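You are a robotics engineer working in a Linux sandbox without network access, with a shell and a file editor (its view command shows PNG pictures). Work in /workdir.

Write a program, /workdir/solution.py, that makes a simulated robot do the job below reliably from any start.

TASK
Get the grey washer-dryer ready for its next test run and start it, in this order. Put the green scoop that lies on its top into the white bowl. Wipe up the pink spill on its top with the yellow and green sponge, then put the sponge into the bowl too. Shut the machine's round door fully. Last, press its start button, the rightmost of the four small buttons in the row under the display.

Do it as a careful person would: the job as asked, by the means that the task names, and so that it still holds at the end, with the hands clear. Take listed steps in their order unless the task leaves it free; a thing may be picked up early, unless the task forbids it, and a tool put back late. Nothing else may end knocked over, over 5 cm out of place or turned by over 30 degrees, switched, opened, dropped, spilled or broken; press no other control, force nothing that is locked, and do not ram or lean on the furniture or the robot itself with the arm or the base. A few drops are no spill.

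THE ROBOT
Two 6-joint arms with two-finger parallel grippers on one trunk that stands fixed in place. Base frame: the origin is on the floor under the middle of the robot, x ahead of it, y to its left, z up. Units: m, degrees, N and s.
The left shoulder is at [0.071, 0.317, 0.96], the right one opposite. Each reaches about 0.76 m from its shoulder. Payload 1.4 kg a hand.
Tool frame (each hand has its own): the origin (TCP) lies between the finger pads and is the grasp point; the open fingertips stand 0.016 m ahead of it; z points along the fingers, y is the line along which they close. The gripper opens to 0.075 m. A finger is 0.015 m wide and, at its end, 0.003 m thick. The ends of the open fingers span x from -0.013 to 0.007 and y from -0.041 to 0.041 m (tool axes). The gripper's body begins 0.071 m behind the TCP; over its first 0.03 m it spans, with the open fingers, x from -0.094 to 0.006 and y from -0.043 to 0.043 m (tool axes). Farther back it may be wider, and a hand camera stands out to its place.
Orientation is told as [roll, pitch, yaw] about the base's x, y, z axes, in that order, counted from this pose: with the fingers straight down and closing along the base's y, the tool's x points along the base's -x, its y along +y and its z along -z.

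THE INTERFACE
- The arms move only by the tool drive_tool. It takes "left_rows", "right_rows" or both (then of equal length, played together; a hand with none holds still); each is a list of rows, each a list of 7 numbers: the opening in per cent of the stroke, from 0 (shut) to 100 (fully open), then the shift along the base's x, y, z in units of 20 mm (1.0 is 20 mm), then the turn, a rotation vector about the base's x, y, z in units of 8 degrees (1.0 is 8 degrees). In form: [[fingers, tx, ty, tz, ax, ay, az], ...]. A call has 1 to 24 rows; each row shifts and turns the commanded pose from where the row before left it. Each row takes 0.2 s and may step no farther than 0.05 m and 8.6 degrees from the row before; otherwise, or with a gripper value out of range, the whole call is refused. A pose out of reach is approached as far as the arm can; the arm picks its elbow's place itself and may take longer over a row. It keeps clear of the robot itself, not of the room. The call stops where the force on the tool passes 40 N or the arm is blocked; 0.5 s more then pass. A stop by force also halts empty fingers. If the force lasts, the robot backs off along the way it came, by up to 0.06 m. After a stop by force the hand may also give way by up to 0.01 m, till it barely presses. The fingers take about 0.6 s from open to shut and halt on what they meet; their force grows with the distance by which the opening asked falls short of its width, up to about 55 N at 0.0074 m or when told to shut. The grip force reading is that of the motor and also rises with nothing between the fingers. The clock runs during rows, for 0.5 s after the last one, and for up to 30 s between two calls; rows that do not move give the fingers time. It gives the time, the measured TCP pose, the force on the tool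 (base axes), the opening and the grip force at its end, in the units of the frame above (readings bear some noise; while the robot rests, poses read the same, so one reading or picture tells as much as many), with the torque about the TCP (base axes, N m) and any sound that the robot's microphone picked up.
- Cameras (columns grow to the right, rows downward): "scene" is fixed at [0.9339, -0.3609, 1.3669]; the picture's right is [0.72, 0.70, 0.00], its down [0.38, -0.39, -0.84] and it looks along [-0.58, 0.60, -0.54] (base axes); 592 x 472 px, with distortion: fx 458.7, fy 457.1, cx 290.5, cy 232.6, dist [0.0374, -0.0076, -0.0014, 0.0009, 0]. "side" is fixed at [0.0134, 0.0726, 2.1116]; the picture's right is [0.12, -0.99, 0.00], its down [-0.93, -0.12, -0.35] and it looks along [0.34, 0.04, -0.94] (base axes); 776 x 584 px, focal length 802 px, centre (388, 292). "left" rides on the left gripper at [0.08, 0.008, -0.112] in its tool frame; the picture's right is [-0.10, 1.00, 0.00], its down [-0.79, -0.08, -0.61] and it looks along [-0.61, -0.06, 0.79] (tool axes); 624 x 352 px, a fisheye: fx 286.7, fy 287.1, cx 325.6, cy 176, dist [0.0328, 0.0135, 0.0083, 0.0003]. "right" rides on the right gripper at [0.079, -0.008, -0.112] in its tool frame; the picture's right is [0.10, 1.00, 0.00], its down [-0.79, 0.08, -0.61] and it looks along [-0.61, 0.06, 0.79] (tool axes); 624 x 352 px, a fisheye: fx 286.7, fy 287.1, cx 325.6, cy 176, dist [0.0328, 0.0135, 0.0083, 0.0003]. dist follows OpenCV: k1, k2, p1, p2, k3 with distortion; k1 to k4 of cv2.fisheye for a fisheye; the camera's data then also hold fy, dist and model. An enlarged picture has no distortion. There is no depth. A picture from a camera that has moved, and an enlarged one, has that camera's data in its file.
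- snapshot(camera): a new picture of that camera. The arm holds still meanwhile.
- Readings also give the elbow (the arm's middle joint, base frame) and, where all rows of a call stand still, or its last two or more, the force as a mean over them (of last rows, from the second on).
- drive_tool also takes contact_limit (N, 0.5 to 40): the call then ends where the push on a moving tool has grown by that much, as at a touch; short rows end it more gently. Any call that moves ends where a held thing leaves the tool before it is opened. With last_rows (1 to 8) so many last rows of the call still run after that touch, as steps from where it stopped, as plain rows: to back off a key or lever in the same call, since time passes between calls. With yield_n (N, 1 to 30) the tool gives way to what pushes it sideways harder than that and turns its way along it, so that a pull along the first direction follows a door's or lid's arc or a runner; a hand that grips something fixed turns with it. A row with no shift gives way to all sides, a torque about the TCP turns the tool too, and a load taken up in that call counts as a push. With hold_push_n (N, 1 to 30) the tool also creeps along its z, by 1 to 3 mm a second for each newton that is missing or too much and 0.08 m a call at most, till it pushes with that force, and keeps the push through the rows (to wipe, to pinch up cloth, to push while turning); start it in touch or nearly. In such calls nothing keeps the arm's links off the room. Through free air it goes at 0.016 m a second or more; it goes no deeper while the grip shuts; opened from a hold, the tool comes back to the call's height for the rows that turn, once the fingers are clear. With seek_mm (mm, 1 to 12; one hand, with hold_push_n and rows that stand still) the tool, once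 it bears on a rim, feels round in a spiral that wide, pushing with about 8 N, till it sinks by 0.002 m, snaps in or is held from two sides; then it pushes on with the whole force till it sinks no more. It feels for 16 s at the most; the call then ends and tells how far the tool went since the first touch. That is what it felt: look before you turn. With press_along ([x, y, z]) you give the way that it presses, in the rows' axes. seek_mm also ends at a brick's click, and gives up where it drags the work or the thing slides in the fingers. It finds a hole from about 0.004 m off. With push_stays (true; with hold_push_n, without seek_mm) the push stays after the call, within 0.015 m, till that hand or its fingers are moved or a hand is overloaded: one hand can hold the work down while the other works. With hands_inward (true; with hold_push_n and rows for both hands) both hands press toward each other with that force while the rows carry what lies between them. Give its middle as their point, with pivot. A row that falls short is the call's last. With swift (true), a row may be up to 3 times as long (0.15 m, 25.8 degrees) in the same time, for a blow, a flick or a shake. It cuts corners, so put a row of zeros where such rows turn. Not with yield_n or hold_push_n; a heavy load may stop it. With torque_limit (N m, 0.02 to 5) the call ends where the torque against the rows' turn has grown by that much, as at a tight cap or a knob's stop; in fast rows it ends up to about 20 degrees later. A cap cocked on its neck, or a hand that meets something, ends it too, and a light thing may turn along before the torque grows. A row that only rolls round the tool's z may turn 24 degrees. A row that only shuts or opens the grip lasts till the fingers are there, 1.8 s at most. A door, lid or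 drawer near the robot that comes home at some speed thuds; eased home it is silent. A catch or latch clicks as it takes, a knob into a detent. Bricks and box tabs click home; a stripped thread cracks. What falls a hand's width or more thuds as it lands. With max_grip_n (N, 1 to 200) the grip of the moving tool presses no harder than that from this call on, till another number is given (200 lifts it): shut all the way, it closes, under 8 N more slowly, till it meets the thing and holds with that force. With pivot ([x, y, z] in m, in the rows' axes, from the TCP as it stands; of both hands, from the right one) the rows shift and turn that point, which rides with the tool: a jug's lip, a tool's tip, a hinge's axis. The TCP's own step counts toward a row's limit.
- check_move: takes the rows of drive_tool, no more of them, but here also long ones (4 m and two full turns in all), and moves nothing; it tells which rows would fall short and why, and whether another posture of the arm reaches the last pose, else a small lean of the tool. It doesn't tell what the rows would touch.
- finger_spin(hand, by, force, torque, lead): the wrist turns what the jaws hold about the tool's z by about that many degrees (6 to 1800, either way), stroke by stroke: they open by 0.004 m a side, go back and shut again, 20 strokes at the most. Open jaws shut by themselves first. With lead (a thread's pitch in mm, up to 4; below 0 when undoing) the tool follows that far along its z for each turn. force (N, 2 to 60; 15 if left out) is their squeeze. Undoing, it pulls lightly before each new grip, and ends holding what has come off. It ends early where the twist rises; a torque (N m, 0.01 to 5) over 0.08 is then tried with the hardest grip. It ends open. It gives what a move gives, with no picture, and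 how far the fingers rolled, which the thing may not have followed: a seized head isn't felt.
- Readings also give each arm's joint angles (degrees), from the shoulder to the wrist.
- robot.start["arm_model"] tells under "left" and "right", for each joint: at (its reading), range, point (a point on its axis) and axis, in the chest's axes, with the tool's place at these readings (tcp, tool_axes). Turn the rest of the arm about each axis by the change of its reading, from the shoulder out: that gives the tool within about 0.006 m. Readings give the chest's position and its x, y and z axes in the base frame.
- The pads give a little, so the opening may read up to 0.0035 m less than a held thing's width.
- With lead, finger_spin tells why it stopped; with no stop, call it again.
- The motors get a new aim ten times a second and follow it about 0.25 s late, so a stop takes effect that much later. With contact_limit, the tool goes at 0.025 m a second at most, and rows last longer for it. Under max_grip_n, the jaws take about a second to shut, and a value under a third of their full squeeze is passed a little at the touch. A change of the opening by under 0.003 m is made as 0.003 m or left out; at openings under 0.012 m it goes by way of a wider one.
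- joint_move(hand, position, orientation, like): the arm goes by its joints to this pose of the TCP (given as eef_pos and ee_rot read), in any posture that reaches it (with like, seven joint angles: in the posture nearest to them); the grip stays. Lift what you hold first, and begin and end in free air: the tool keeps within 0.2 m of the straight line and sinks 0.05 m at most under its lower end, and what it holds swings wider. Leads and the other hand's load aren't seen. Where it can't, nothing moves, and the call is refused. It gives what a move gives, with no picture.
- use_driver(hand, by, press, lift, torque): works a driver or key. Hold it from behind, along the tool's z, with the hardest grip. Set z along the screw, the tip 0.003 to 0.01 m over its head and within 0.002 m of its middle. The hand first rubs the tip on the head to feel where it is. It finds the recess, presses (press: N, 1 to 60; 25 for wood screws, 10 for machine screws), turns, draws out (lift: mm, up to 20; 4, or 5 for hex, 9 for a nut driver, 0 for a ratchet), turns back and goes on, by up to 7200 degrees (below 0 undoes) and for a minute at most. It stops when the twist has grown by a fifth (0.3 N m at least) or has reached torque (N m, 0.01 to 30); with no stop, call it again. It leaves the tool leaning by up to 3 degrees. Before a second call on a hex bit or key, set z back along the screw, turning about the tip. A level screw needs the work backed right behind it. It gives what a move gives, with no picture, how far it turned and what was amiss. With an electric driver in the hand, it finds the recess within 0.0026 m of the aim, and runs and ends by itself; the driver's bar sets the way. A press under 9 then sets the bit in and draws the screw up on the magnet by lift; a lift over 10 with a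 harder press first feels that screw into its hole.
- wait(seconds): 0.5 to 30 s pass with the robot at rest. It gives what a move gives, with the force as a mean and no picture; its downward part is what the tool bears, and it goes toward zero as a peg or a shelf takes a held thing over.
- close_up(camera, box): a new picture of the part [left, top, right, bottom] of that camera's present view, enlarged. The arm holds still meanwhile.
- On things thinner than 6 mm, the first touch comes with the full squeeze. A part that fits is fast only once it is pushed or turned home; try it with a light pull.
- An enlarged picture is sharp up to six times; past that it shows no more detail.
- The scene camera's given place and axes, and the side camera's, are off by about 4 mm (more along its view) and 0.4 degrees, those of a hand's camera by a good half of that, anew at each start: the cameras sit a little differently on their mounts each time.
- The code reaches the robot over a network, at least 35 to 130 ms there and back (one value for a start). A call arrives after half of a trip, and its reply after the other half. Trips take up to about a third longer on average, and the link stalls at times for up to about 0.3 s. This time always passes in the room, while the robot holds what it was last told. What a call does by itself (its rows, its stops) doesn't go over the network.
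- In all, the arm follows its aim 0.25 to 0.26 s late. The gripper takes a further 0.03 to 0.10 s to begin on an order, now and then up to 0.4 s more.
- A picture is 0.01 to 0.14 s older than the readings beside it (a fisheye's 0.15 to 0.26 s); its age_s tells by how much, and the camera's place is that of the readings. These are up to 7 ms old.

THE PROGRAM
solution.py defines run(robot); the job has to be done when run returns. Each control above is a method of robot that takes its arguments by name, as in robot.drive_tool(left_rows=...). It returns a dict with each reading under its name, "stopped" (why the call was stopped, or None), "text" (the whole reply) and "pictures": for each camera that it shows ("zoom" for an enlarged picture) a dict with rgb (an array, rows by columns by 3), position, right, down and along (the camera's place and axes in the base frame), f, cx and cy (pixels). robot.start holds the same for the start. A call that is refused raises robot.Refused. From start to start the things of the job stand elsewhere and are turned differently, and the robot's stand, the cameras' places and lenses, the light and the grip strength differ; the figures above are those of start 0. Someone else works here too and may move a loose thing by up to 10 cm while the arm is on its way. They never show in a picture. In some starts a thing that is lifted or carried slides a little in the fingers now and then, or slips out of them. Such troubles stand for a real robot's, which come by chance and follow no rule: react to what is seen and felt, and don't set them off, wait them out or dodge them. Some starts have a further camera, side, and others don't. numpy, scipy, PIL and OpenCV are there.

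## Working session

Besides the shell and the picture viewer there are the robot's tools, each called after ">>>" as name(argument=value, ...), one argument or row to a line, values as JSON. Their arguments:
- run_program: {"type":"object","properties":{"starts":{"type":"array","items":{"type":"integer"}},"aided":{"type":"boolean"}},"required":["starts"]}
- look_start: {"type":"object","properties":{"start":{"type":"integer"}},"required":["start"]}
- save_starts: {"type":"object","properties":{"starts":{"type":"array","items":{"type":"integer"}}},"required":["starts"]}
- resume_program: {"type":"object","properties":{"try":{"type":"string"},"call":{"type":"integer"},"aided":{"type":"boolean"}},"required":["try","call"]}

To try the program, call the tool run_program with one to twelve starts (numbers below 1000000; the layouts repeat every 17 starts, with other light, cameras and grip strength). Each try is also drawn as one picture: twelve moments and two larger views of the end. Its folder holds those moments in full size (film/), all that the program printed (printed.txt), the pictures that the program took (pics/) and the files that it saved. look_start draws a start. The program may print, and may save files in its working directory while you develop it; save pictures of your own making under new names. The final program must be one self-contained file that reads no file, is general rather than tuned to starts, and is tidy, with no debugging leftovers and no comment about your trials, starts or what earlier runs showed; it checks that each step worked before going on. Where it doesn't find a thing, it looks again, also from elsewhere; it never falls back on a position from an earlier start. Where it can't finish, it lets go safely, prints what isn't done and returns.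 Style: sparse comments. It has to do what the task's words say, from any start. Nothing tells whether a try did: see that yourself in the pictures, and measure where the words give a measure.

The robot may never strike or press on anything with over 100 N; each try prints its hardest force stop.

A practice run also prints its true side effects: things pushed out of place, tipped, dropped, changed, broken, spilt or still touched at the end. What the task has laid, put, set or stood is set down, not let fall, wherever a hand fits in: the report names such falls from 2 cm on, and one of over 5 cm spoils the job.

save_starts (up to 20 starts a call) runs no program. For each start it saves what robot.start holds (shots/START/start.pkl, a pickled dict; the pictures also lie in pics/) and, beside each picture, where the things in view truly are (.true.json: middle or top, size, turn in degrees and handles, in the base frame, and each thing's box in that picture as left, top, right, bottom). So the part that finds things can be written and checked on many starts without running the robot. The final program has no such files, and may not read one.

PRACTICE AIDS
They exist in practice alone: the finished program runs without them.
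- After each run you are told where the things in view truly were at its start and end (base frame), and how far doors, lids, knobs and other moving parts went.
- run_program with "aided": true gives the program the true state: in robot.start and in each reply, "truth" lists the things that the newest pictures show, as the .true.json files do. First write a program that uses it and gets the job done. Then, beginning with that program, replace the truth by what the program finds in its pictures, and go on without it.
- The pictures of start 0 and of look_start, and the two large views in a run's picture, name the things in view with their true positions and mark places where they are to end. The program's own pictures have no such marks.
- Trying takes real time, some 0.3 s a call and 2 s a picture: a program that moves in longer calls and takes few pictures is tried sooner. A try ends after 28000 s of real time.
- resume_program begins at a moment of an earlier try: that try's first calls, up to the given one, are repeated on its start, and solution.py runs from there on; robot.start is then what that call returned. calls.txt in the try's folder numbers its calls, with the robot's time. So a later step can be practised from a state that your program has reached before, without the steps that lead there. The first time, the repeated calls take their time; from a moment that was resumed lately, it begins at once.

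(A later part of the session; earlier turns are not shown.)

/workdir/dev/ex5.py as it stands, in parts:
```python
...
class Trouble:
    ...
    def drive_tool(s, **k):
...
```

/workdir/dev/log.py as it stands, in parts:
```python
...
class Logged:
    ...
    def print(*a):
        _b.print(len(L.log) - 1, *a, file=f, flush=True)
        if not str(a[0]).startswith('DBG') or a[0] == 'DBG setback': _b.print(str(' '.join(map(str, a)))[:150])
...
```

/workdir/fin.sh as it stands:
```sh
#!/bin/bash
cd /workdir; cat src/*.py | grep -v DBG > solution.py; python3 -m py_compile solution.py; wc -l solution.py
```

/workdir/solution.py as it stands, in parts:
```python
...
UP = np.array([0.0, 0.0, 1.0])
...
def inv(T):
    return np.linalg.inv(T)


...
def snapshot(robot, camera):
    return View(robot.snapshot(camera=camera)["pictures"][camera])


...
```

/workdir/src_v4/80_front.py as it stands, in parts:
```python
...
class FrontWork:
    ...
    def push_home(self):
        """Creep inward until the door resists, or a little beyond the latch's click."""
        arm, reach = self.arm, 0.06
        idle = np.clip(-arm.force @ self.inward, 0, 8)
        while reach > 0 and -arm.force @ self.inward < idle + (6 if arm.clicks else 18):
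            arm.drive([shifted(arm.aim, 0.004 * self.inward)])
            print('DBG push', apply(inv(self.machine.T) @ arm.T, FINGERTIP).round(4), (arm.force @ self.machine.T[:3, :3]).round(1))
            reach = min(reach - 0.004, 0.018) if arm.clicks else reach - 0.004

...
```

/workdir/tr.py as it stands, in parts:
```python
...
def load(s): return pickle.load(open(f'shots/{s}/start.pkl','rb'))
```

>>> resume_program(
  try="023_start205",
  call=144,
)

```text
start 205: the program ran to its end; ended at 235 s after 2 calls; force stops 0; side effects: none; picture: runs/025_start205/film.png
truly, at the start (base frame, m): powder scoop middle [0.687, 0.474, 0.866], turned -45.0 degrees; weighing bowl middle [0.662, 0.301, 0.902], turned -45.0 degrees; sponge middle [0.429, 0.492, 0.868]; grey washer-dryer door middle [0.373, 0.192, 0.552], turned to 25.0 degrees (shut 0.0, open 135.0); grey washer-dryer start button middle [0.475, 0.213, 0.784], slid to -0.0 (shut 0.0, open 0.002); grey washer-dryer program dial middle [0.347, 0.327, 0.797], turned to 45.0 degrees (shut 0.0, open 315.0); grey washer-dryer delay button middle [0.403, 0.285, 0.784], slid to -0.0 (shut 0.0, open 0.002); slim washer temperature dial middle [-0.113, 0.846, 0.762], turned to 30.0 degrees (shut -90.0, open 90.0); grey washer-dryer rinse plus button middle [0.427, 0.261, 0.784], slid to -0.0 (shut 0.0, open 0.002); masking tape strip middle [0.436, 0.254, 0.831], turned -45.0 degrees
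truly, at the end (base frame, m): powder scoop middle [0.663, 0.287, 0.867], turned 29.0 degrees; weighing bowl middle [0.662, 0.301, 0.902], turned -45.0 degrees; sponge middle [0.66, 0.316, 0.885]; grey washer-dryer door middle [0.445, 0.246, 0.552], turned to -0.0 degrees (shut 0.0, open 135.0); grey washer-dryer start button middle [0.475, 0.213, 0.784], slid to -0.0 (shut 0.0, open 0.002); grey washer-dryer spin dial middle [0.522, 0.157, 0.796], turned to 30.0 degrees (shut -90.0, open 90.0); grey washer-dryer prewash button middle [0.451, 0.237, 0.784], slid to -0.0 (shut 0.0, open 0.002); grey washer-dryer drum light button middle [0.562, 0.126, 0.814], slid to -0.0 (shut 0.0, open 0.002); grey washer-dryer rinse plus button middle [0.427, 0.261, 0.784], slid to -0.0 (shut 0.0, open 0.002); grey washer-dryer delay button middle [0.403, 0.285, 0.784], slid to -0.0 (shut 0.0, open 0.002); masking tape strip middle [0.436, 0.254, 0.831], turned -45.0 degrees; grey washer-dryer program dial middle [0.347, 0.327, 0.797], turned to 45.0 degrees (shut 0.0, open 315.0); grey washer-dryer power button middle [0.315, 0.373, 0.817], slid to -0.0 (shut 0.0, open 0.002); slim washer power button middle [-0.002, 0.746, 0.801], slid to -0.0 (shut 0.0, open 0.002); slim washer prewash button middle [-0.026, 0.77, 0.799], slid to -0.0 (shut 0.0, open 0.002); slim washer rinse plus button middle [-0.026, 0.77, 0.778], slid to -0.0 (shut 0.0, open 0.002)
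truly, parts that move: grey washer-dryer door turns from 0 (shut) to 135 (open) degrees: 25 at the start, -0 to 25 on the way, -0 at the end; grey washer-dryer start button slides from 0 (shut) to 2 (open) mm: -0 at the start, -0 to -0 on the way, -0 at the end; grey washer-dryer program dial turns from 0 (shut) to 315 (open) degrees: 45 at the start, 45 to 45 on the way, 45 at the end; grey washer-dryer delay button slides from 0 (shut) to 2 (open) mm: -0 at the start, -0 to -0 on the way, -0 at the end; slim washer temperature dial turns from -90 (shut) to 90 (open) degrees: 30 at the start, 30 to 30 on the way, 30 at the end; grey washer-dryer rinse plus button slides from 0 (shut) to 2 (open) mm: -0 at the start, -0 to -0 on the way, -0 at the end; grey washer-dryer spin dial turns from -90 (shut) to 90 (open) degrees: 30 at the start, 30 to 30 on the way, 30 at the end; grey washer-dryer prewash button slides from 0 (shut) to 2 (open) mm: -0 at the start, -0 to -0 on the way, -0 at the end
click
```

```bash
cd /workdir && ./fin.sh && cmp solution.py final_v4.py && echo same
```

```text
1514 solution.py
same
```

```bash
cd /workdir && sed -i 's/reach = min(reach - 0.004, 0.018) if/reach = min(reach - 0.004, 0.01) if/' src/80_front.py && ./fin.sh && diff solution.py final_v4.py; ls runs/023_start209/pics/*.png | head -24 | xargs -n1 basename | tr '\n' ' '; echo; ls runs/023_start212/pics/*.png | head -24 | xargs -n1 basename| tr '\n' ' '; python3 - <<'EOF'
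import glob,os
from PIL import Image, ImageDraw
M=Image.new('RGB',(480*4,360*2))
for j,s in enumerate((209,212)):
    for i,f in enumerate(sorted(glob.glob(f'/workdir/runs/023_start{s}/film/*.png'))[:4]):
        im=Image.open(f).convert('RGB'); im.thumbnail((480,360))
        ImageDraw.Draw(im).text((4,4),f'{s} '+os.path.basename(f),fill=(255,0,0))
        M.paste(im,(i*480,j*360))
M.save('/workdir/dev/mont_moves.png')
EOF
```

```text
1514 solution.py
1406c1406
<             reach = min(reach - 0.004, 0.01) if arm.clicks else reach - 0.004
---
>             reach = min(reach - 0.004, 0.018) if arm.clicks else reach - 0.004
000_left.png 000_right.png 000_scene.png 000_side.png 001_left.png 002_zoom.png 003_zoom.png 007_left.png 008_zoom.png 009_zoom.png 012_left.png 013_zoom.png 014_zoom.png 015_left.png 017_left.png 018_zoom.png 019_zoom.png 020_left.png 021_zoom.png 022_zoom.png 025_left.png 026_zoom.png 027_zoom.png 030_left.png 
000_left.png 000_right.png 000_scene.png 000_side.png 001_left.png 002_zoom.png 003_zoom.png 007_left.png 008_zoom.png 009_zoom.png 012_left.png 013_zoom.png 014_zoom.png 015_left.png 017_left.png 018_zoom.png 019_zoom.png 020_left.png 021_zoom.png 022_zoom.png 025_left.png 026_zoom.png 027_zoom.png 031_left.png 
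```

View /workdir/dev/mont_moves.png

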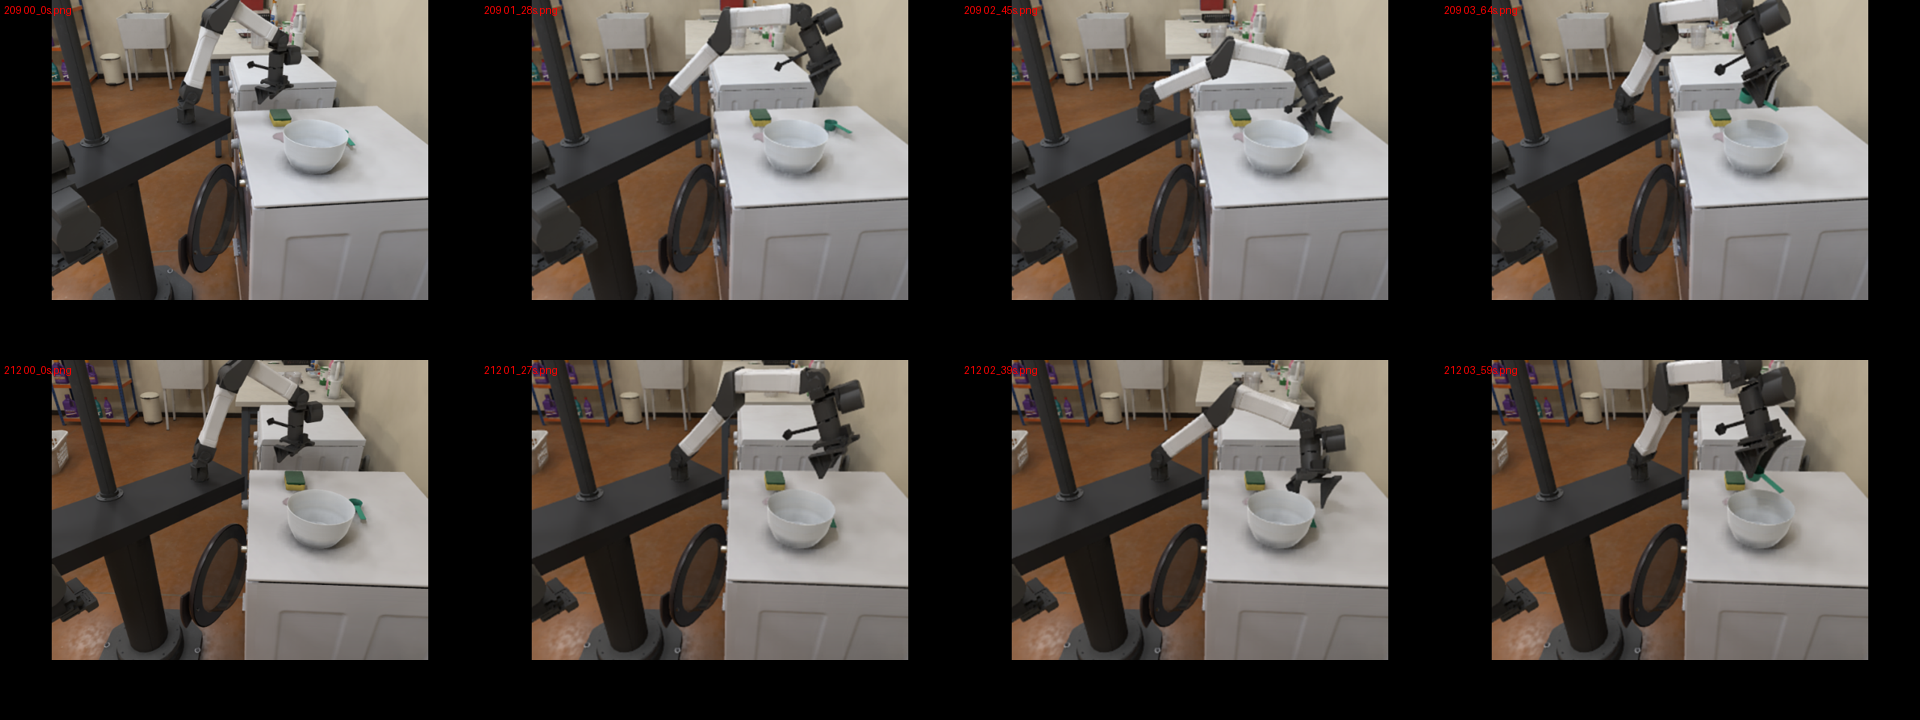

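```bash
cd /workdir && python3 - <<'EOF'
import glob,os
from PIL import Image, ImageDraw
fs=sorted(glob.glob('/workdir/runs/023_start203/pics/*_right.png'))[-22:]
M=Image.new('RGB',(300*6,180*4))
for i,f in enumerate(fs):
    im=Image.open(f).convert('RGB').crop((270,70,470,190)).resize((300,180),Image.LANCZOS)
    ImageDraw.Draw(im).text((4,4),os.path.basename(f),fill=(255,0,0))
    M.paste(im,((i%6)*300,(i//6)*180))
M.save('/workdir/dev/mont_203.png')
EOF
ls runs/023_start201/pics/*.png | xargs -n1 basename | tr '\n' ' '
```

```text
000_left.png 000_right.png 000_scene.png 000_side.png 001_left.png 002_zoom.png 003_zoom.png 007_left.png 008_zoom.png 009_zoom.png 012_left.png 013_zoom.png 014_zoom.png 015_left.png 018_left.png 022_left.png 027_left.png 029_left.png 032_left.png 033_left.png 034_zoom.png 035_zoom.png 038_left.png 039_left.png 040_zoom.png 041_zoom.png 045_left.png 046_left.png 047_zoom.png 048_zoom.png 056_left.png 057_zoom.png 058_zoom.png 061_left.png 062_zoom.png 063_zoom.png 065_left.png 066_zoom.png 067_zoom.png 073_left.png 074_zoom.png 075_zoom.png 076_left.png 080_left.png 083_left.png 088_left.png 091_left.png 092_left.png 093_zoom.png 094_zoom.png 108_left.png 112_left.png 113_zoom.png 114_zoom.png 116_left.png 117_left.png 118_zoom.png 119_zoom.png 123_left.png 124_left.png 125_zoom.png 126_zoom.png 129_left.png 130_left.png 131_zoom.png 132_zoom.png 141_left.png 142_zoom.png 143_zoom.png 149_zoom.png 150_zoom.png 151_right.png 175_right.png 178_right.png 180_right.png 182_right.png 184_right.png 191_right.png 194_right.png 205_right.png 207_right.png 209_right.png 211_right.png 
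```

View /workdir/dev/mont_203.png

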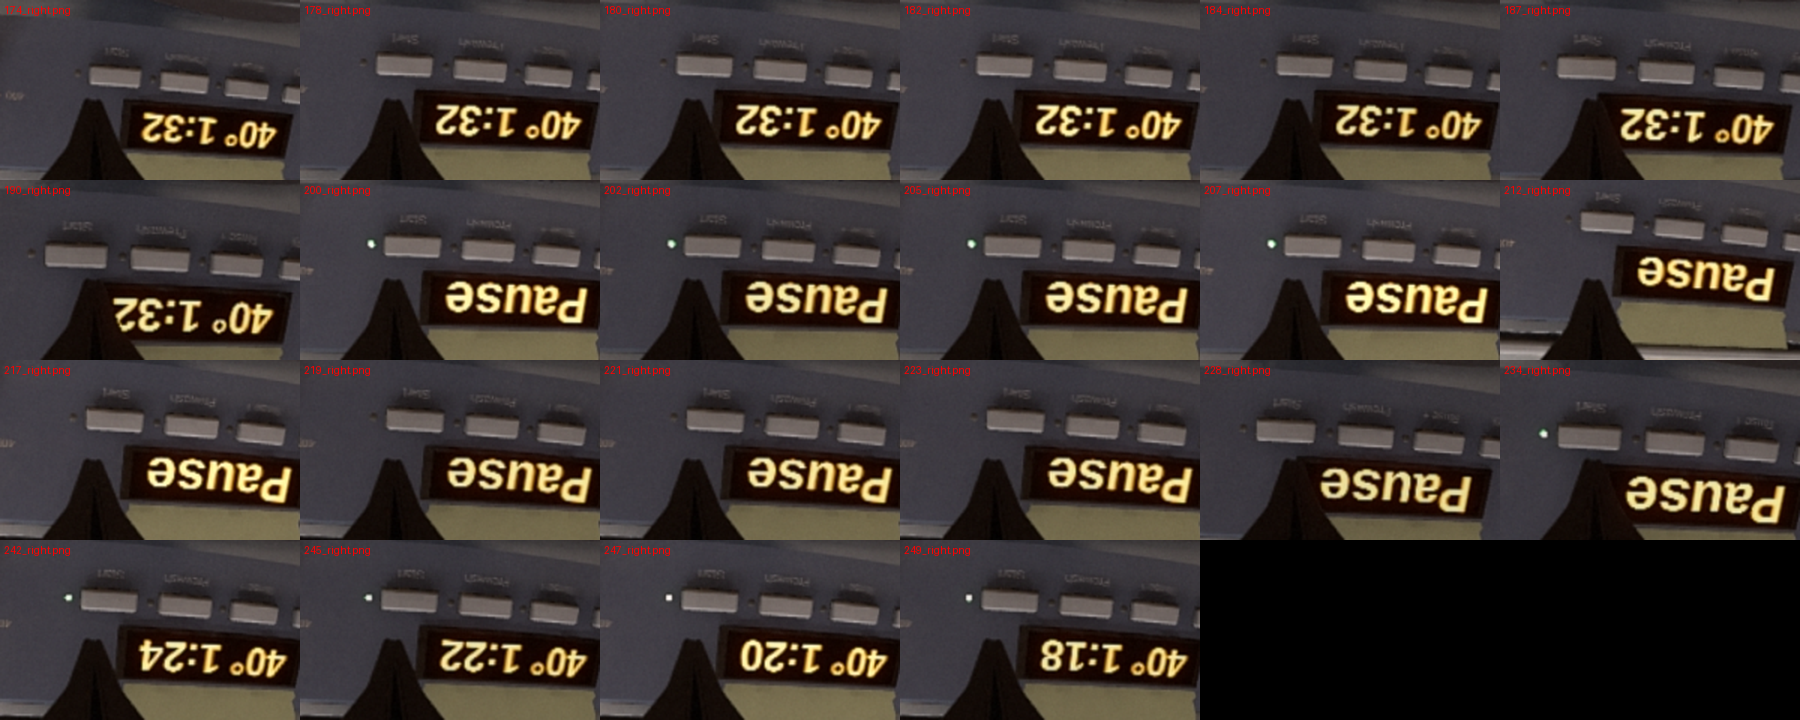

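```bash
cd /workdir && cat src/70_top.py
```

```text
class Scene:
    """The machine, the things on it and the fixed cameras that watch them."""

    def __init__(self, robot):
        self.robot = robot
        self.arms = {side: Arm(robot, side) for side in ("left", "right")}
        names = [name for name in ("scene", "side") if name in robot.start["pictures"]]
        self.fixed = {name: View(robot.start["pictures"][name]) for name in names}
        self.machine = find_machine(list(self.fixed.values())) or self.search()
        for view in self.fixed.values():
            view.T = nudged(view.T, self.machine.align(view, view.T, spread_of(0.006, 0.5), 15)[0])

    def search(self):
        """Look for the machine again, also with the cameras of the raised hands."""
        for yaws in ((15, 50), (-15, 20)):
            for arm, yaw in zip(self.arms.values(), yaws):
                headings = (arm.chain.joints(arm.reading)[0], yaw)
                arm.move(arm.chain.tool(np.array([[heading, -5, 75, 90, 0, 0] for heading in headings])))
            for names in (self.fixed, self.arms):
                machine = find_machine([snapshot(self.robot, name) for name in names])
                if machine:
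                    return machine
        raise Failed("the washer-dryer is not to be found")

    def enlarged(self, points):
        """Fresh pictures of the points from the fixed cameras, with the arms masked."""
        views = []
        for name, whole in self.fixed.items():
            pixels = whole.project(points)
            low, high = np.clip([pixels.min(0) - 5, pixels.max(0) + 5], 0, whole.size)
            if (high - low).min() < 20:
                continue
            view = View(self.robot.close_up(camera=name, box=[int(x) for x in (*low, *high)])["pictures"]["zoom"])
            view.T = whole.T
            view.hidden = hull_mask(view, [part for arm in self.arms.values() for part in arm.body_parts()], 2)
            views.append(view)
        return views

    def top_views(self):
        return self.enlarged(apply(self.machine.T, TOP_SIZE * lattice([-0.5, 0.5], [0, 1], [0, 0.17])))


class TopWork:
    """The left arm's part: the scoop, the spill and the sponge."""

    def __init__(self, scene):
        self.scene, self.arm, self.machine = scene, scene.arms["left"], scene.machine
        self.scoop, self.sponge = make_scoop(), make_sponge()
        self.bowl, self.bowl_in_view = Bowl(Bowl.UNSEEN), False
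        self.view = self.arm.locate(View(scene.robot.start["pictures"]["left"]), self.machine.align)
        self.views, self.stowed = [], []
        self.outline_in_hand = None
        self.cells = self.machine.grid(0.002)
        self.spill, self.dirt, self.rounds = None, None, 0

    def loose(self):
        return [thing for thing in (self.scoop, self.sponge) if thing not in self.stowed]

    def planner(self, width=None):
        return Planner(self.arm, self.machine, self.bowl, self.loose(), width)

    def glance(self):
        self.view = self.arm.look(self.machine.align)

    def observe(self):
        """New pictures from all cameras, and the bowl's place in them."""
        self.glance()
        self.views = self.scene.top_views() + [self.view]
        bowl = find_bowl([view for view in self.views if view.T[2, 3] > TOP_Z + Bowl.HEIGHT + 0.08], self.machine)
        self.bowl, self.bowl_in_view = bowl or self.bowl, bowl is not None
        print('DBG bowl', self.bowl.foot.round(4), self.bowl_in_view, 'off', self.arm.offset(self.arm.reading).round(4))

    def check_bowl(self, plan):
        self.observe()
        if self.bowl.off_axis(plan.bowl.foot) > 0.012:
            raise Failed("the bowl is not where it was")

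    def beside_bowl(self, view):
        view = copy.copy(view)
        view.hidden = view.hidden | self.bowl.outline(view) & (np.linalg.norm(chroma(view.rgb), axis=-1) < 0.3)
        return view

    def look_at(self, points, tried):
        """Look at the points, or with none at the whole top, from a place unlike those tried."""
        plan = self.planner()
        target = (points, 0.22) if len(points) else (self.machine.grid(0.1).reshape(-1, 3), 0.35)
        tried.append(plan.viewpoint(self.view, *target, tried))
        self.arm.move(plan.route(tried[-1]))
        self.observe()

    def spot_bowl(self):
        tried = []
        self.observe()
        while not self.bowl_in_view:
            if len(tried) == 3:
                raise Failed("the bowl is not to be found")
            self.look_at([], tried)

    def sighting(self, thing, view):
        return thing.find(self.beside_bowl(view), self.machine)

    def spot(self, thing):
        """Find the thing with the hand's camera, guided by the fixed ones."""
        tried = []
        for attempt in range(4):
            for each in self.loose():
                match, T = max((self.sighting(each, view) for view in self.views), key=lambda fit: fit[0])
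                each.T = T if match > 0.2 else None
            self.look_at([] if thing.T is None else apply(thing.T, thing.points[::5]), tried)
            match, T = self.sighting(thing, self.view)
            print('DBG spot', thing.name, round(match, 2), T is not None and T[:3].round(3).tolist())
            in_view = 0 if T is None else self.view.shows(self.view.project(apply(T, thing.points))).mean()
            if match * in_view > 0.8 - 0.1 * attempt:
                thing.T = T
                return
        raise Failed(f"the {thing.name} is not to be found")

    def track(self, thing):
        self.glance()
        view = self.beside_bowl(self.view)
        match, T = thing.fit(view, thing.outline(view, self.machine, thing.T), [thing.T], Thing.TRACKED)
        print('DBG track', thing.name, round(match, 2), twist_between(thing.T, T).round(4))
        if match < 0.65 or apart(T, thing.T, 0.012, 12) > 1:
            raise Failed(f"the {thing.name} is not where it was")
        thing.T = T

    def reach_for(self, thing):
        """Bring the open fingers round the thing, watching it on the way; returns the grip."""
        arm = self.arm
        if arm.width < STROKE - 0.002:
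            arm.grip(STROKE)
        plan = self.planner()
        goal, grip = plan.grasp(thing)
        way = inv(thing.T) @ np.array(plan.ascent(goal, 0.05))
        arm.move(plan.route(thing.T @ way[-1]))
        self.check_bowl(plan)
        for level in (3, 1, 0):
            self.track(thing)
            arm.move([thing.T @ way[level]], pace=0.008, rest=1)
            arm.settle(thing.T @ way[level])
        print('DBG at', twist_between(thing.T @ way[0], arm.T).round(4), arm.force)
        if apart(arm.T, thing.T @ way[0], 0.008, 10) > 1:
            raise Failed(f"the fingers did not get round the {thing.name}")
        return grip

    def pick(self, thing):
        arm, grip = self.arm, self.reach_for(thing)
        arm.grip(0, max_grip_n=thing.squeeze)
        axis, point, jaws = thing.T[:3, :3] @ grip.axis, apply(thing.T, grip.point), arm.T[:3, 1]
        turn = wrap(np.degrees(np.arctan2(jaws[1], jaws[0]) - np.arctan2(axis[1], axis[0])), 180)
        centred = point + jaws * ((arm.T[:3, 3] - point) @ jaws)
        arm.in_hand = inv(arm.T) @ pose(centred, euler("z", turn)) @ pose(-point) @ thing.T
        self.glance()
        arm.held, self.outline_in_hand = thing, thing.outline(self.view, self.machine, arm.T @ arm.in_hand)
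        arm.move(self.planner().ascent(arm.T, 0.04)[1:], pace=0.012)
        self.check_hold()

    def feel_hold(self):
        """Update whether and how the held thing sits in the fingers."""
        arm, thing = self.arm, self.arm.held
        arm.held = None
        self.glance()
        T = arm.T @ arm.in_hand
        outline = thing.outline(self.view, self.machine, T)
        print('DBG hold', arm.width, round(overlap(outline, self.outline_in_hand), 2))
        if overlap(outline, self.outline_in_hand) < 0.8:
            swung = arm.T @ pose(axes=euler("y", np.arange(-50, 51, 25))) @ arm.in_hand
            match, T = thing.fit(self.view, outline, swung, Thing.HELD)
            print('DBG refit', round(match, 2), twist_between(arm.T @ arm.in_hand, T).round(4))
            if match > 0.7 and thing.distance(arm.T[:3, 3], T) < 0.012:
                arm.in_hand, self.outline_in_hand = inv(arm.T) @ T, outline
            elif arm.width < 0.004:
                thing.T = None
                return
        arm.held = thing

    def check_hold(self):
        name = self.arm.held.name
        self.feel_hold()
        if not self.arm.held:
            raise Failed(f"the {name} slipped out of the fingers")

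    def recover(self):
        """After a setback: see what the hand still holds, raise it and look round."""
        if self.arm.held:
            self.arm.grip(0)
            self.feel_hold()
        self.arm.move(self.planner().ascent(self.arm.T)[1:], pace=0.015)
        self.observe()

    def in_bowl(self, thing):
        """Whether the last pictures show the thing through the bowl's opening, and hardly any of it outside."""
        inside = outside = 0
        for view in self.views:
            mask = thing.pixels(self.beside_bowl(view), self.machine)
            opening = self.bowl.outline(view, rim_only=True) & (view.T[2, 3] > TOP_Z + Bowl.HEIGHT + 0.02)
            whole = ndimage.binary_propagation(mask & opening, mask=mask)
            scale = (np.linalg.norm(self.bowl.foot - view.T[:3, 3]) / view.focal[0]) ** 2
            inside = max(inside, scale * (whole & opening).sum())
            outside = max(outside, scale * (whole & ~opening).sum())
        print('DBG in bowl', thing.name, round(inside * 1e4, 1), round(outside * 1e4, 1))
        return inside > 3e-4 and outside < 0.3 * inside

    def look_into_bowl(self, thing):
        if not self.in_bowl(thing):
            self.look_at(self.bowl.foot + ring(0.04, 0.03, 8), [])
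        return self.in_bowl(thing)

    def carry_to_bowl(self, opening):
        """Bring the held thing over the bowl; returns the plan, made from there, and its way up from the bottom."""
        arm, floor = self.arm, TOP_Z + 0.028 * len(self.stowed)
        arm.move(self.planner().ascent(arm.T)[1:], pace=0.015)
        for _ in range(2):
            self.check_hold()
            self.spot_bowl()
            plan = self.planner(opening)
            way = plan.ascent(plan.placing(floor))
            arm.move(plan.route(way[-1]))
        return plan, way

    def set_down(self):
        arm, thing = self.arm, self.arm.held
        opening = min(arm.width + thing.release, STROKE)
        plan, way = self.carry_to_bowl(opening)
        down = way[:0:-1]
        arm.move(down[:4], pace=0.012)
        self.check_hold()
        if abs(apply(arm.in_hand, thing.points) - plan.load).max() > 0.008:
            raise Failed(f"the {thing.name} slid in the fingers")
        self.check_bowl(plan)
        arm.move(down[4:], pace=0.012)
        arm.slide(way[0])
        print('DBG placed', twist_between(way[0], arm.T).round(4), arm.force, (arm.T @ arm.in_hand)[:3, 3].round(4))
        if apart(arm.T, way[0], 0.015, 15) > 1:
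            raise Failed(f"the {thing.name} did not go down into the bowl")
        arm.grip(opening)
        arm.held = thing.T = None
        arm.move(way[1:], pace=0.012)
        self.observe()

    def put_away(self, thing):
        if not self.arm.held:
            self.spot_bowl()
            for step in (self.spot, self.pick):
                if not self.in_bowl(thing):
                    step(thing)
        if self.arm.held:
            self.set_down()
        if not self.look_into_bowl(thing):
            raise Failed(f"the {thing.name} is not in the bowl")
        self.stowed.append(thing)

    def survey(self, suspect):
        """Look until the suspect cells and the edge of all that is pink have been seen; returns pink and unseen."""
        seen, pink, tried = np.zeros_like(suspect), np.zeros_like(suspect), []
        for _ in range(4):
            points = self.cells[suspect]
            self.look_at(points[::len(points) // 50 + 1], tried)
            for view in self.views:
                shown, stained = find_spill(self.beside_bowl(view), self.machine)
                seen, pink = seen | shown, pink | stained
                print('DBG spill', (suspect & ~shown).sum(), stained.sum())
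            wanted = suspect | ndimage.binary_dilation(pink, iterations=2)
            suspect = wanted & ~seen
            if wanted.any() and suspect.sum() < 8:
                break
        return pink, suspect

    def wipe(self):
        arm = self.arm
        if self.spill is None:
            guess = np.any([find_spill(self.beside_bowl(view), self.machine)[1] for view in self.views], 0)
            pink, unseen = self.survey(guess)
            if not pink.any():
                raise Failed("the spill is not to be found")
            self.spill = self.dirt = pink | unseen
        if not arm.held:
            self.spot(self.sponge)
            self.pick(self.sponge)
        self.observe()
        plan, press = self.planner(), min(0.006 + 0.003 * self.rounds, 0.018)
        for lane in plan.strokes(self.sponge.T, self.cells[self.dirt]):
            above, pressed = shifted(lane[0], 0.02 * UP), shifted(lane, -press * UP)
            arm.move(plan.route(above))
            arm.move(pressed[:1], pace=0.006)
            print('DBG down', twist_between(lane[0], arm.T).round(4), arm.force)
            arm.move([*pressed, *pressed[::-1]], pace=0.02)
            print('DBG end', twist_between(lane[0], arm.T).round(4), arm.force, arm.width)
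            arm.move([above])
        self.check_hold()
        pink, unseen = self.survey(self.spill)
        self.spill, self.dirt, self.rounds = self.spill | pink, pink | unseen, self.rounds + 1
        if pink.any() or (unseen.any() and self.rounds < 3):
            raise Failed("some of the spill is left")

    def withdraw(self):
        """Lay whatever the hand still holds back where it lay, and get out of the way."""
        arm, thing = self.arm, self.arm.held
        if thing:
            arm.move(self.planner().route(thing.T @ inv(arm.in_hand)), pace=0.012)
            arm.grip(STROKE)
            arm.held = None
        plan = self.planner()
        arm.move(plan.route(plan.ascent(arm.home)[-1]))
```

```bash
cd /workdir && grep -l "did not start" runs/*/printed.txt; echo; grep -l "last_rows" runs/*/solution.py | wc -l; for f in runs/*/dbg.txt; do if grep -q "tap from" $f; then echo $f $(grep "tap " $f | tr '\n' ' '); fi; done | cut -c1-260; sed -n '/^16[0-9] /,/^180 /p' runs/023_start203/calls.txt | tr '\n' ';'; ls dev
```

```text
runs/009_start10/printed.txt
runs/011_start10/printed.txt
runs/016_start21/printed.txt
runs/023_start203/printed.txt

60
runs/010_start10/dbg.txt 41 DBG tap from [ 0.0484 -0.013 -0.0706] [-0.2 -4. 2.1] 42 DBG tap to [ 0.0504 -0.0304 -0.0633]
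runs/010_start14/dbg.txt 38 DBG tap from [ 0.0484 -0.0116 -0.0689] [ 1.1 -4.1 1.1] 39 DBG tap to [ 0.0515 -0.0297 -0.0642]
runs/010_start17/dbg.txt 40 DBG tap from [ 0.0478 -0.0125 -0.0708] [ 1.1 -1.5 0.9] 41 DBG tap to [ 0.0471 -0.0315 -0.0601]
runs/010_start4/dbg.txt 37 DBG tap from [ 0.0477 -0.0124 -0.0714] [ 0.6 -2.4 1.5] 38 DBG tap to [ 0.0494 -0.0324 -0.0659]
runs/010_start7/dbg.txt 40 DBG tap from [ 0.0486 -0.0121 -0.0689] [ 0.4 -3.1 2.9] 41 DBG tap to [ 0.0542 -0.0321 -0.0629]
runs/011_start10/dbg.txt 151 DBG tap from [ 0.0476 -0.0119 -0.0691] [1.1 1.1 1.5] 152 DBG tap to [ 0.0506 -0.0416 -0.0689] 189 DBG tap from [ 0.0482 -0.0124 -0.0709] [-0.5 -3.2 2.8] 190 DBG tap to [ 0.0498 -0.0314 -0.0689]
runs/011_start12/dbg.txt 147 DBG tap from [ 0.048 -0.0119 -0.0691] [ 1.8 -2.5 1.8] 148 DBG tap to [ 0.0498 -0.0279 -0.0655]
runs/011_start18/dbg.txt 140 DBG tap from [ 0.0476 -0.0122 -0.0702] [ 0.1 -3.5 2.6] 141 DBG tap to [ 0.0491 -0.0312 -0.0642]
runs/011_start29/dbg.txt 142 DBG tap from [ 0.0483 -0.0123 -0.0697] [ 0.8 -2.6 2.4] 143 DBG tap to [ 0.0491 -0.0297 -0.0642]
runs/011_start32/dbg.txt 149 DBG tap from [ 0.0476 -0.012 -0.069 ] [ 0.8 -2.2 3.5] 150 DBG tap to [ 0.0484 -0.0294 -0.0625]
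runs/011_start46/dbg.txt 153 DBG tap from [ 0.048 -0.0134 -0.0693] [ 0.1 -2.9 2.7] 154 DBG tap to [ 0.0485 -0.0323 -0.0629]
runs/016_start19/dbg.txt 166 DBG tap from [ 0.0482 -0.0121 -0.0693] [ 0.4 -3.8 3.2] 167 DBG tap to [ 0.0503 -0.0319 -0.0639]
runs/016_start20/dbg.txt 168 DBG tap from [ 0.0483 -0.0126 -0.0712] [-0.1 -2.8 1.8] 169 DBG tap to [ 0.0508 -0.0313 -0.0616]
runs/016_start21/dbg.txt 178 DBG tap from [ 0.048 -0.0113 -0.0696] [-0.4 0.9 0.2] 179 DBG tap to [ 0.0506 -0.0406 -0.0657] 215 DBG tap from [ 0.0477 -0.0136 -0.0697] [ 1.7 -6.2 3.6] 216 DBG tap to [ 0.0505 -0.0334 -0.0666]
runs/016_start22/dbg.txt 186 DBG tap from [ 0.0488 -0.0127 -0.0712] [ 0.9 -4.2 2.9] 187 DBG tap to [ 0.0508 -0.0315 -0.0659]
runs/016_start27/dbg.txt 168 DBG tap from [ 0.0471 -0.0126 -0.0707] [ 0.2 -2.6 3.1] 169 DBG tap to [ 0.0499 -0.0323 -0.0652]
runs/016_start34/dbg.txt 170 DBG tap from [ 0.0478 -0.0121 -0.0696] [-1. -1. 0.5] 171 DBG tap to [ 0.0496 -0.0297 -0.0598]
runs/018_start34/dbg.txt 66 DBG tap from [ 0.048 -0.0128 -0.071 ] [ 0.1 -1.3 0.8] 67 DBG tap to [ 0.049 -0.0294 -0.0599]
160 271.1 s drive_tool;161 272.2 s drive_tool;162 272.3 s snapshot;163 274.6 s drive_tool;164 275.7 s drive_tool;165 276.8 s drive_tool;166 279.3 s drive_tool;167 281.1 s drive_tool;168 282.8 s drive_tool;169 284.1 s drive_tool;170 285.1 s drive_tool;171 285.3 s snapshot;172 287.2 s wait;173 287.4 s snapshot;174 289.2 s wait;175 289.4 s snapshot;176 291.2 s wait;177 291.4 s snapshot;178 295.5 s drive_tool;179 297.1 s drive_tool;180 298.8 s drive_tool;a1.py
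a10.py
a2.py
a3.py
a4.py
a5.py
a6.py
a7.py
a8.py
a9.py
b1.py
b2.py
b3.py
b4.py
b5.py
b6.py
b7.py
b8.py
c1.py
c1.txt
c2.py
c3.py
c4.py
c5.py
cam0.py
disp.py
e1.py
e2.py
e3.py
e4.py
e5.py
ed.py
ex1.py
ex2.py
ex2b.py
ex3.py
ex4.py
ex5.py
ex6.py
ex7.py
ex8.py
lib.py
log.py
m1.py
m2.py
mont.py
mont_023_panel.png
mont_203.png
mont_moves.png
reach.py
show.py
sm.sh
t.py
t2.py
tl.py
trace.py
```

```bash
cd /workdir && cat mk.sh; ls -lt dev/ex*.py | head; grep -l "FrontWork" dev/ex*.py; cat dev/ex6.py | head -60; cat dev/log.py; sed -n '/^12[0-9] /,/^160 /p' runs/023_start203/calls.txt | tr '\n' ';'
```

```text
#!/bin/bash
cd /workdir; (cat src/*.py; echo "NOSIDE=${1:-0}"; cat $2 dev/log.py) > solution.py; python3 -m py_compile solution.py
-rw-r--r-- 1 agent agent 2905 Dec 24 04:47 dev/ex8.py
-rw-r--r-- 1 agent agent  981 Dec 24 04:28 dev/ex7.py
-rw-r--r-- 1 agent agent  295 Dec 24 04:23 dev/ex6.py
-rw-r--r-- 1 agent agent 3578 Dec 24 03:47 dev/ex5.py
-rw-r--r-- 1 agent agent  179 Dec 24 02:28 dev/ex4.py
-rw-r--r-- 1 agent agent 2182 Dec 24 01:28 dev/ex3.py
-rw-r--r-- 1 agent agent 1510 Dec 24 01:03 dev/ex2b.py
-rw-r--r-- 1 agent agent 1079 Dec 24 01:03 dev/ex2.py
-rw-r--r-- 1 agent agent 1781 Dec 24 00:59 dev/ex1.py
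dev/ex3.py
dev/ex4.py
dev/ex5.py
dev/ex6.py
dev/ex7.py

_ms = make_scoop
def make_scoop():
    t = _ms(); t.grips = t.grips[2:]; return t
FrontWork.shut_door = FrontWork.press_start = FrontWork.withdraw = TopWork.wipe = lambda self: None
_pa = TopWork.put_away
TopWork.put_away = lambda self, thing: _pa(self, thing) if thing is self.scoop else None

import pickle as _pk, sys as _sys, io as _io, builtins as _b
class Logged:
    def __init__(s, r):
        s.r = r; s.start = r.start; s.Refused = r.Refused; s.log = [('start', {}, r.start)]
        if NOSIDE: s.start = dict(r.start, pictures={k: v for k, v in r.start['pictures'].items() if k != 'side'})
    def __getattr__(s, n):
        f = getattr(s.r, n)
        def g(**k):
            o = f(**k); s.log.append((n, k, o))
            x = {a: o[a] for a in o if o[a] and not a.startswith(('left_', 'right_', 'chest', 'time', 'text', 'pictures', 'taken', 'truth', 'stops so', 'stopped in')) and 'allow' not in a and 'times' not in a}
            if x: print('DBG !!', x)
            return o
        return g
_run = run
def run(robot):
    global print
    L = Logged(robot); f = open('dbg.txt', 'w'); np.set_printoptions(suppress=True, linewidth=200)
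    def print(*a):
        _b.print(len(L.log) - 1, *a, file=f, flush=True)
        if not str(a[0]).startswith('DBG') or a[0] == 'DBG setback': _b.print(str(' '.join(map(str, a)))[:150])
    try: _run(L)
    finally: _pk.dump(L.log, open('log.pkl', 'wb'))
120 195.8 s close_up;121 202.3 s drive_tool;122 203.7 s drive_tool;123 209.9 s drive_tool;124 211.2 s drive_tool;125 211.3 s close_up;126 211.5 s close_up;127 211.7 s snapshot;128 218.3 s drive_tool;129 221.7 s drive_tool;130 227.2 s drive_tool;131 232.7 s drive_tool;132 234.7 s drive_tool;133 235.9 s drive_tool;134 237.2 s drive_tool;135 238.4 s drive_tool;136 239.6 s drive_tool;137 240.9 s drive_tool;138 242.3 s drive_tool;139 243.6 s drive_tool;140 244.9 s drive_tool;141 246.1 s drive_tool;142 247.4 s drive_tool;143 248.6 s drive_tool;144 251.7 s drive_tool;145 256.7 s drive_tool;146 258.0 s drive_tool;147 258.1 s snapshot;148 259.7 s drive_tool;149 261.0 s drive_tool;150 261.2 s snapshot;151 263.1 s wait;152 263.3 s snapshot;153 265.2 s wait;154 265.3 s snapshot;155 267.2 s wait;156 267.3 s snapshot;157 268.6 s drive_tool;158 269.7 s drive_tool;159 269.8 s snapshot;160 271.1 s drive_tool;
```

>>> save_starts(
  starts=[203],
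)

```text
shots/203: start.pkl, pics/000_scene.true.json, pics/000_right.true.json, pics/000_left.true.json, pics/000_side.true.json
```

```bash
cd /workdir && python3 - <<'EOF'
import json,glob
for f in glob.glob('shots/203/pics/*scene*.true.json'):
    d=json.load(open(f))
    for t in (d if isinstance(d,list) else d.get('things',d)):
        s=json.dumps(t)
        if 'button' in s or 'dial' in s: print(s[:200])
EOF
```

```text
{"name": "grey washer-dryer start button", "centre": [0.369, 0.249, 0.784], "handles": [[0.368, 0.247, 0.784]], "moves": "slides", "axis": [0.71, 0.71, 0.0], "now": -0.0, "shut_open": [0.0, 0.002], "b
{"name": "grey washer-dryer power button", "centre": [0.209, 0.408, 0.817], "handles": [[0.208, 0.407, 0.817]], "moves": "slides", "axis": [0.71, 0.71, 0.0], "now": -0.0, "shut_open": [0.0, 0.002]}
{"name": "grey washer-dryer program dial", "centre": [0.241, 0.363, 0.797], "handles": [[0.239, 0.361, 0.797]], "moves": "turns", "axis": [0.71, 0.71, 0.0], "pivot": [0.25, 0.371, 0.797], "now": 45.0,
{"name": "grey washer-dryer delay button", "centre": [0.297, 0.321, 0.784], "handles": [[0.296, 0.32, 0.784]], "moves": "slides", "axis": [0.71, 0.71, 0.0], "now": -0.0, "shut_open": [0.0, 0.002], "bo
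{"name": "grey washer-dryer rinse plus button", "centre": [0.321, 0.297, 0.784], "handles": [[0.32, 0.296, 0.784]], "moves": "slides", "axis": [0.71, 0.71, 0.0], "now": -0.0, "shut_open": [0.0, 0.002]
{"name": "grey washer-dryer prewash button", "centre": [0.345, 0.273, 0.784], "handles": [[0.344, 0.272, 0.784]], "moves": "slides", "axis": [0.71, 0.71, 0.0], "now": -0.0, "shut_open": [0.0, 0.002], 
```

```bash
cd /workdir && cat > dev/tapx.py <<'EOF'
import numpy as np, json
from PIL import Image
IN=np.array([0.7071,0.7071,0]); RT=np.array([0.7071,-0.7071,0]); UP=np.array([0,0,1.])
def run(robot):
    rng=np.random.default_rng(SEED)
    st={'r':robot.start}
    P0=np.array(robot.start['right_eef_pos']); R0=np.array(robot.start['right_ee_rot'])
    from scipy.spatial.transform import Rotation as Ro
    pos=lambda: np.array(st['r']['right_eef_pos'])
    def drive(steps, rest=1, turn=np.zeros(3), **o):
        st['r']=robot.drive_tool(right_rows=[[0,*(np.array(s)/0.02),*(turn/8/len(steps))] for s in steps]+[[0]*7]*rest, **o)
        return st['r']
    def goto(p, within=0.0015, pace=0.006):
        for i in range(4):
            d=p-pos()
            if np.linalg.norm(d)<within: break
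            n=int(np.linalg.norm(d)/pace)+1
            t=(Ro.from_euler('xyz',R0,degrees=True)*Ro.from_euler('xyz',st['r']['right_ee_rot'],degrees=True).inv()).as_rotvec(degrees=True)
            drive([d*(1 if i==0 else 0.85)/n]*n, turn=t*(i==0))
    def limited(n, step=0.003):
        return drive([step*IN]*int(0.034/step)+[-0.018*IN, 0.012*UP-0.012*IN],0,contact_limit=n,last_rows=2)
    def poke(depth, rows=2, dwell=0):
        return drive([depth/rows*IN]*rows+[0*IN]*dwell+[-(depth+0.01)*IN, 0.012*UP-0.005*IN],0)
    V={'A':lambda: limited(10),'B':lambda: limited(14),'C':lambda: poke(0.018,2,1),'D':lambda: poke(0.022,2,1),'E':lambda: poke(0.022,2,0),
       'F':lambda: poke(0.015,2,1),'G':lambda: limited(7), 'H':lambda: poke(0.026,2,0), 'I':lambda: poke(0.018,2,0)}
    for i,v in enumerate(PLAN):
        off=np.zeros(3) if i==0 else rng.uniform(-1,1,3)*[0.002,0.002,0.002]
        if i: goto(P0+off[0]*RT+off[1]*IN+off[2]*UP)
        a=pos()-P0
        r=V[v]()
        b=pos()-P0
        drive([(P0-0.025*IN+0.02*UP+0.012*RT-pos())/2]*2,0)
        Image.fromarray(np.asarray(robot.snapshot(camera='right')['pictures']['right']['rgb'])).save(f'tap_{i:02d}.png')
        with open('taps.txt','a') as f:
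            print(json.dumps([i,v,[round(1000*a@e,1) for e in (RT,IN,UP)],[round(1000*b@e,1) for e in (RT,IN,UP)],r.get('heard'),(r['stopped'] or '')[:140]]),file=f)
EOF
cat > dev/tapr.py <<'EOF'
import sys,glob,json,cv2,numpy as np,os
tpl=cv2.imread('/workdir/runs/023_start203/pics/202_right.png')[135:170,362:468,1]
for d in sys.argv[1:]:
    d=glob.glob(f'/workdir/runs/{d}_start*')[0]
    f=glob.glob(d+'/**/taps.txt',recursive=True)[0]; d=os.path.dirname(f)
    last='idle'
    idle=cv2.imread('/workdir/runs/023_start203/pics/180_right.png')[132:168,355:465,1]
    for l in open(f):
        i,v,a,b,h,s=json.loads(l)
        im=cv2.imread(f'{d}/tap_{i:02d}.png')[...,1]
        m=max(cv2.matchTemplate(cv2.warpAffine(im,cv2.getRotationMatrix2D((400,150),an,sc),im.shape[::-1]),tpl,cv2.TM_CCOEFF_NORMED).max() for an in (-6,-3,0,3,6) for sc in (0.95,1,1.05))
        state='pause' if m>0.8 else 'run'
        ok=(state=='run')!=(last=='run')
        print(i,v,a,b,h,s[:60],round(m,2),state,'' if ok else '<<<<<< no toggle')
        last=state
EOF
(echo "SEED=1; PLAN='A'*12+'CDE'*4"; cat dev/tapx.py) > solution.py
```

```text
(no output)
```

>>> resume_program(
  try="023_start203",
  call=165,
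)

```text
start 203: the program ran to its end; ended at 455 s after 132 calls; force stops 2, the hardest at 40 N; side effects: none; picture: runs/027_start203/film.png
truly, at the start (base frame, m): powder scoop middle [0.581, 0.51, 0.866], turned -45.0 degrees; weighing bowl middle [0.556, 0.337, 0.902], turned -45.0 degrees; sponge middle [0.322, 0.528, 0.868]; grey washer-dryer door middle [0.267, 0.228, 0.552], turned to 25.0 degrees (shut 0.0, open 135.0); grey washer-dryer start button middle [0.369, 0.249, 0.784], slid to -0.0 (shut 0.0, open 0.002); grey washer-dryer power button middle [0.209, 0.408, 0.817], slid to -0.0 (shut 0.0, open 0.002); grey washer-dryer program dial middle [0.241, 0.363, 0.797], turned to 45.0 degrees (shut 0.0, open 315.0); grey washer-dryer delay button middle [0.297, 0.321, 0.784], slid to -0.0 (shut 0.0, open 0.002); grey washer-dryer rinse plus button middle [0.321, 0.297, 0.784], slid to -0.0 (shut 0.0, open 0.002); masking tape strip middle [0.33, 0.289, 0.831], turned -45.0 degrees; grey washer-dryer prewash button middle [0.345, 0.273, 0.784], slid to -0.0 (shut 0.0, open 0.002)
truly, at the end (base frame, m): powder scoop middle [0.551, 0.34, 0.864], turned 5.0 degrees; weighing bowl middle [0.556, 0.337, 0.902], turned -45.0 degrees; sponge middle [0.567, 0.338, 0.89]; grey washer-dryer door middle [0.339, 0.281, 0.552], turned to -0.0 degrees (shut 0.0, open 135.0); grey washer-dryer start button middle [0.369, 0.249, 0.784], slid to -0.0 (shut 0.0, open 0.002); grey washer-dryer prewash button middle [0.345, 0.273, 0.784], slid to -0.0 (shut 0.0, open 0.002); grey washer-dryer spin dial middle [0.416, 0.192, 0.796], turned to 30.0 degrees (shut -90.0, open 90.0); masking tape strip middle [0.33, 0.289, 0.831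], turned -45.0 degrees; grey washer-dryer rinse plus button middle [0.321, 0.297, 0.784], slid to -0.0 (shut 0.0, open 0.002); grey washer-dryer drum light button middle [0.456, 0.162, 0.814], slid to -0.0 (shut 0.0, open 0.002); grey washer-dryer delay button middle [0.297, 0.321, 0.784], slid to -0.0 (shut 0.0, open 0.002); grey washer-dryer program dial middle [0.241, 0.363, 0.797], turned to 45.0 degrees (shut 0.0, open 315.0); grey washer-dryer power button middle [0.209, 0.408, 0.817], slid to -0.0 (shut 0.0, open 0.002)
truly, parts that move: grey washer-dryer door turns from 0 (shut) to 135 (open) degrees: 25 at the start, -0 to 25 on the way, -0 at the end; grey washer-dryer start button slides from 0 (shut) to 2 (open) mm: -0 at the start, -0 to 2 on the way, -0 at the end; grey washer-dryer power button slides from 0 (shut) to 2 (open) mm: -0 at the start, -0 to -0 on the way, -0 at the end; grey washer-dryer program dial turns from 0 (shut) to 315 (open) degrees: 45 at the start, 45 to 45 on the way, 45 at the end; grey washer-dryer delay button slides from 0 (shut) to 2 (open) mm: -0 at the start, -0 to -0 on the way, -0 at the end; grey washer-dryer rinse plus button slides from 0 (shut) to 2 (open) mm: -0 at the start, -0 to -0 on the way, -0 at the end; grey washer-dryer prewash button slides from 0 (shut) to 2 (open) mm: -0 at the start, -0 to -0 on the way, -0 at the end; grey washer-dryer spin dial turns from -90 (shut) to 90 (open) degrees: 30 at the start, 30 to 30 on the way, 30 at the end
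```

```bash
cd /workdir && ./fin.sh && python3 dev/tapr.py 026
```

```text
1514 solution.pyTraceback (most recent call last):
  File "/workdir/dev/tapr.py", line 4, in <module>
    d=glob.glob(f'/workdir/runs/{d}_start*')[0]
      ~~~~~~~~~~~~~~~~~~~~~~~~~~~~~~~~~~~~~~^^^
IndexError: list index out of range
```

```bash
cd /workdir && python3 dev/tapr.py 027
```

```text
0 A [0.0, 0.0, 0.0] [2.9, -19.3, 6.3] click  0.47 run 
1 A [0.2, 0.6, -2.0] [-1.4, 11.7, 2.1] click, click stopped in row 5 (right hand): the force on the tool passed  0.46 run <<<<<< no toggle
2 A [1.5, -1.9, -0.9] [1.6, -19.6, 6.7] click  0.95 pause 
3 A [2.3, -0.5, -0.4] [2.2, -19.0, 5.8] click  0.48 run 
4 A [-0.9, 1.1, 0.7] [-2.0, -18.5, 5.6] click  0.97 pause 
5 A [-0.7, 2.1, 0.2] [-1.8, -17.7, 6.9] click  0.46 run 
6 A [0.9, -1.1, 0.3] [-0.2, -19.3, 5.2] click  0.95 pause 
7 A [-0.1, -1.6, 1.6] [3.5, -18.5, 8.0] click  0.47 run 
8 A [-1.2, -0.2, 2.5] [0.6, -19.0, 8.8] click  0.96 pause 
9 A [2.1, 0.6, 0.0] [4.2, -18.6, 6.7] click, click  0.47 run 
10 A [-0.6, -2.1, 1.3] [-1.5, -18.3, 6.5] click  0.97 pause 
11 A [0.7, -0.8, 0.4] [0.7, -18.2, 7.9] click  0.47 run 
12 C [1.3, -0.1, 1.5] [6.2, -13.3, 1.4] click  0.98 pause 
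13 D [-1.8, -1.0, 0.0] [1.9, -17.5, -0.4] click, click  0.94 pause <<<<<< no toggle
14 E [-2.1, 0.6, 1.7] [0.1, -12.8, 5.5] click  0.47 run 
15 C [1.1, -1.3, 2.3] [5.1, -13.7, 3.3] click  0.98 pause 
16 D [-1.0, 0.7, 1.6] [2.1, -14.5, 2.9] click  0.96 pause <<<<<< no toggle
17 E [-1.8, 0.8, 0.0] [2.0, -14.3, 0.5] click  0.47 run 
18 C [1.5, -1.3, 0.8] [5.8, -14.0, 4.7] click  0.96 pause 
19 D [-1.3, -1.5, 0.9] [0.4, -15.1, 4.4] click, click  0.99 pause <<<<<< no toggle
20 E [1.5, 1.3, -0.4] [4.6, -11.8, 1.5] click  0.47 run 
21 C [-0.2, -2.6, 0.1] [0.7, -17.8, 0.6] click  0.95 pause 
22 D [1.3, 1.4, -1.3] [4.1, -12.4, -2.0] click  0.47 run 
23 E [-1.0, 0.7, 1.2] [-2.5, 11.5, 1.7] click stopped in row 3 (right hand): the force on the tool passed  0.46 run <<<<<< no toggle
```

```bash
cd /workdir && sed -i "s/'I':lambda: poke(0.018,2,0)}/'I':lambda: poke(0.018,2,0), 'J':lambda: poke(0.013,2,1), 'K':lambda: poke(0.015,2,0), 'L':lambda: poke(0.013,2,0), 'M':lambda: poke(0.011,2,1)}/" dev/tapx.py && (echo "SEED=2; PLAN='FIJKLM'*5"; cat dev/tapx.py) > solution.py
```

```text
(no output)
```

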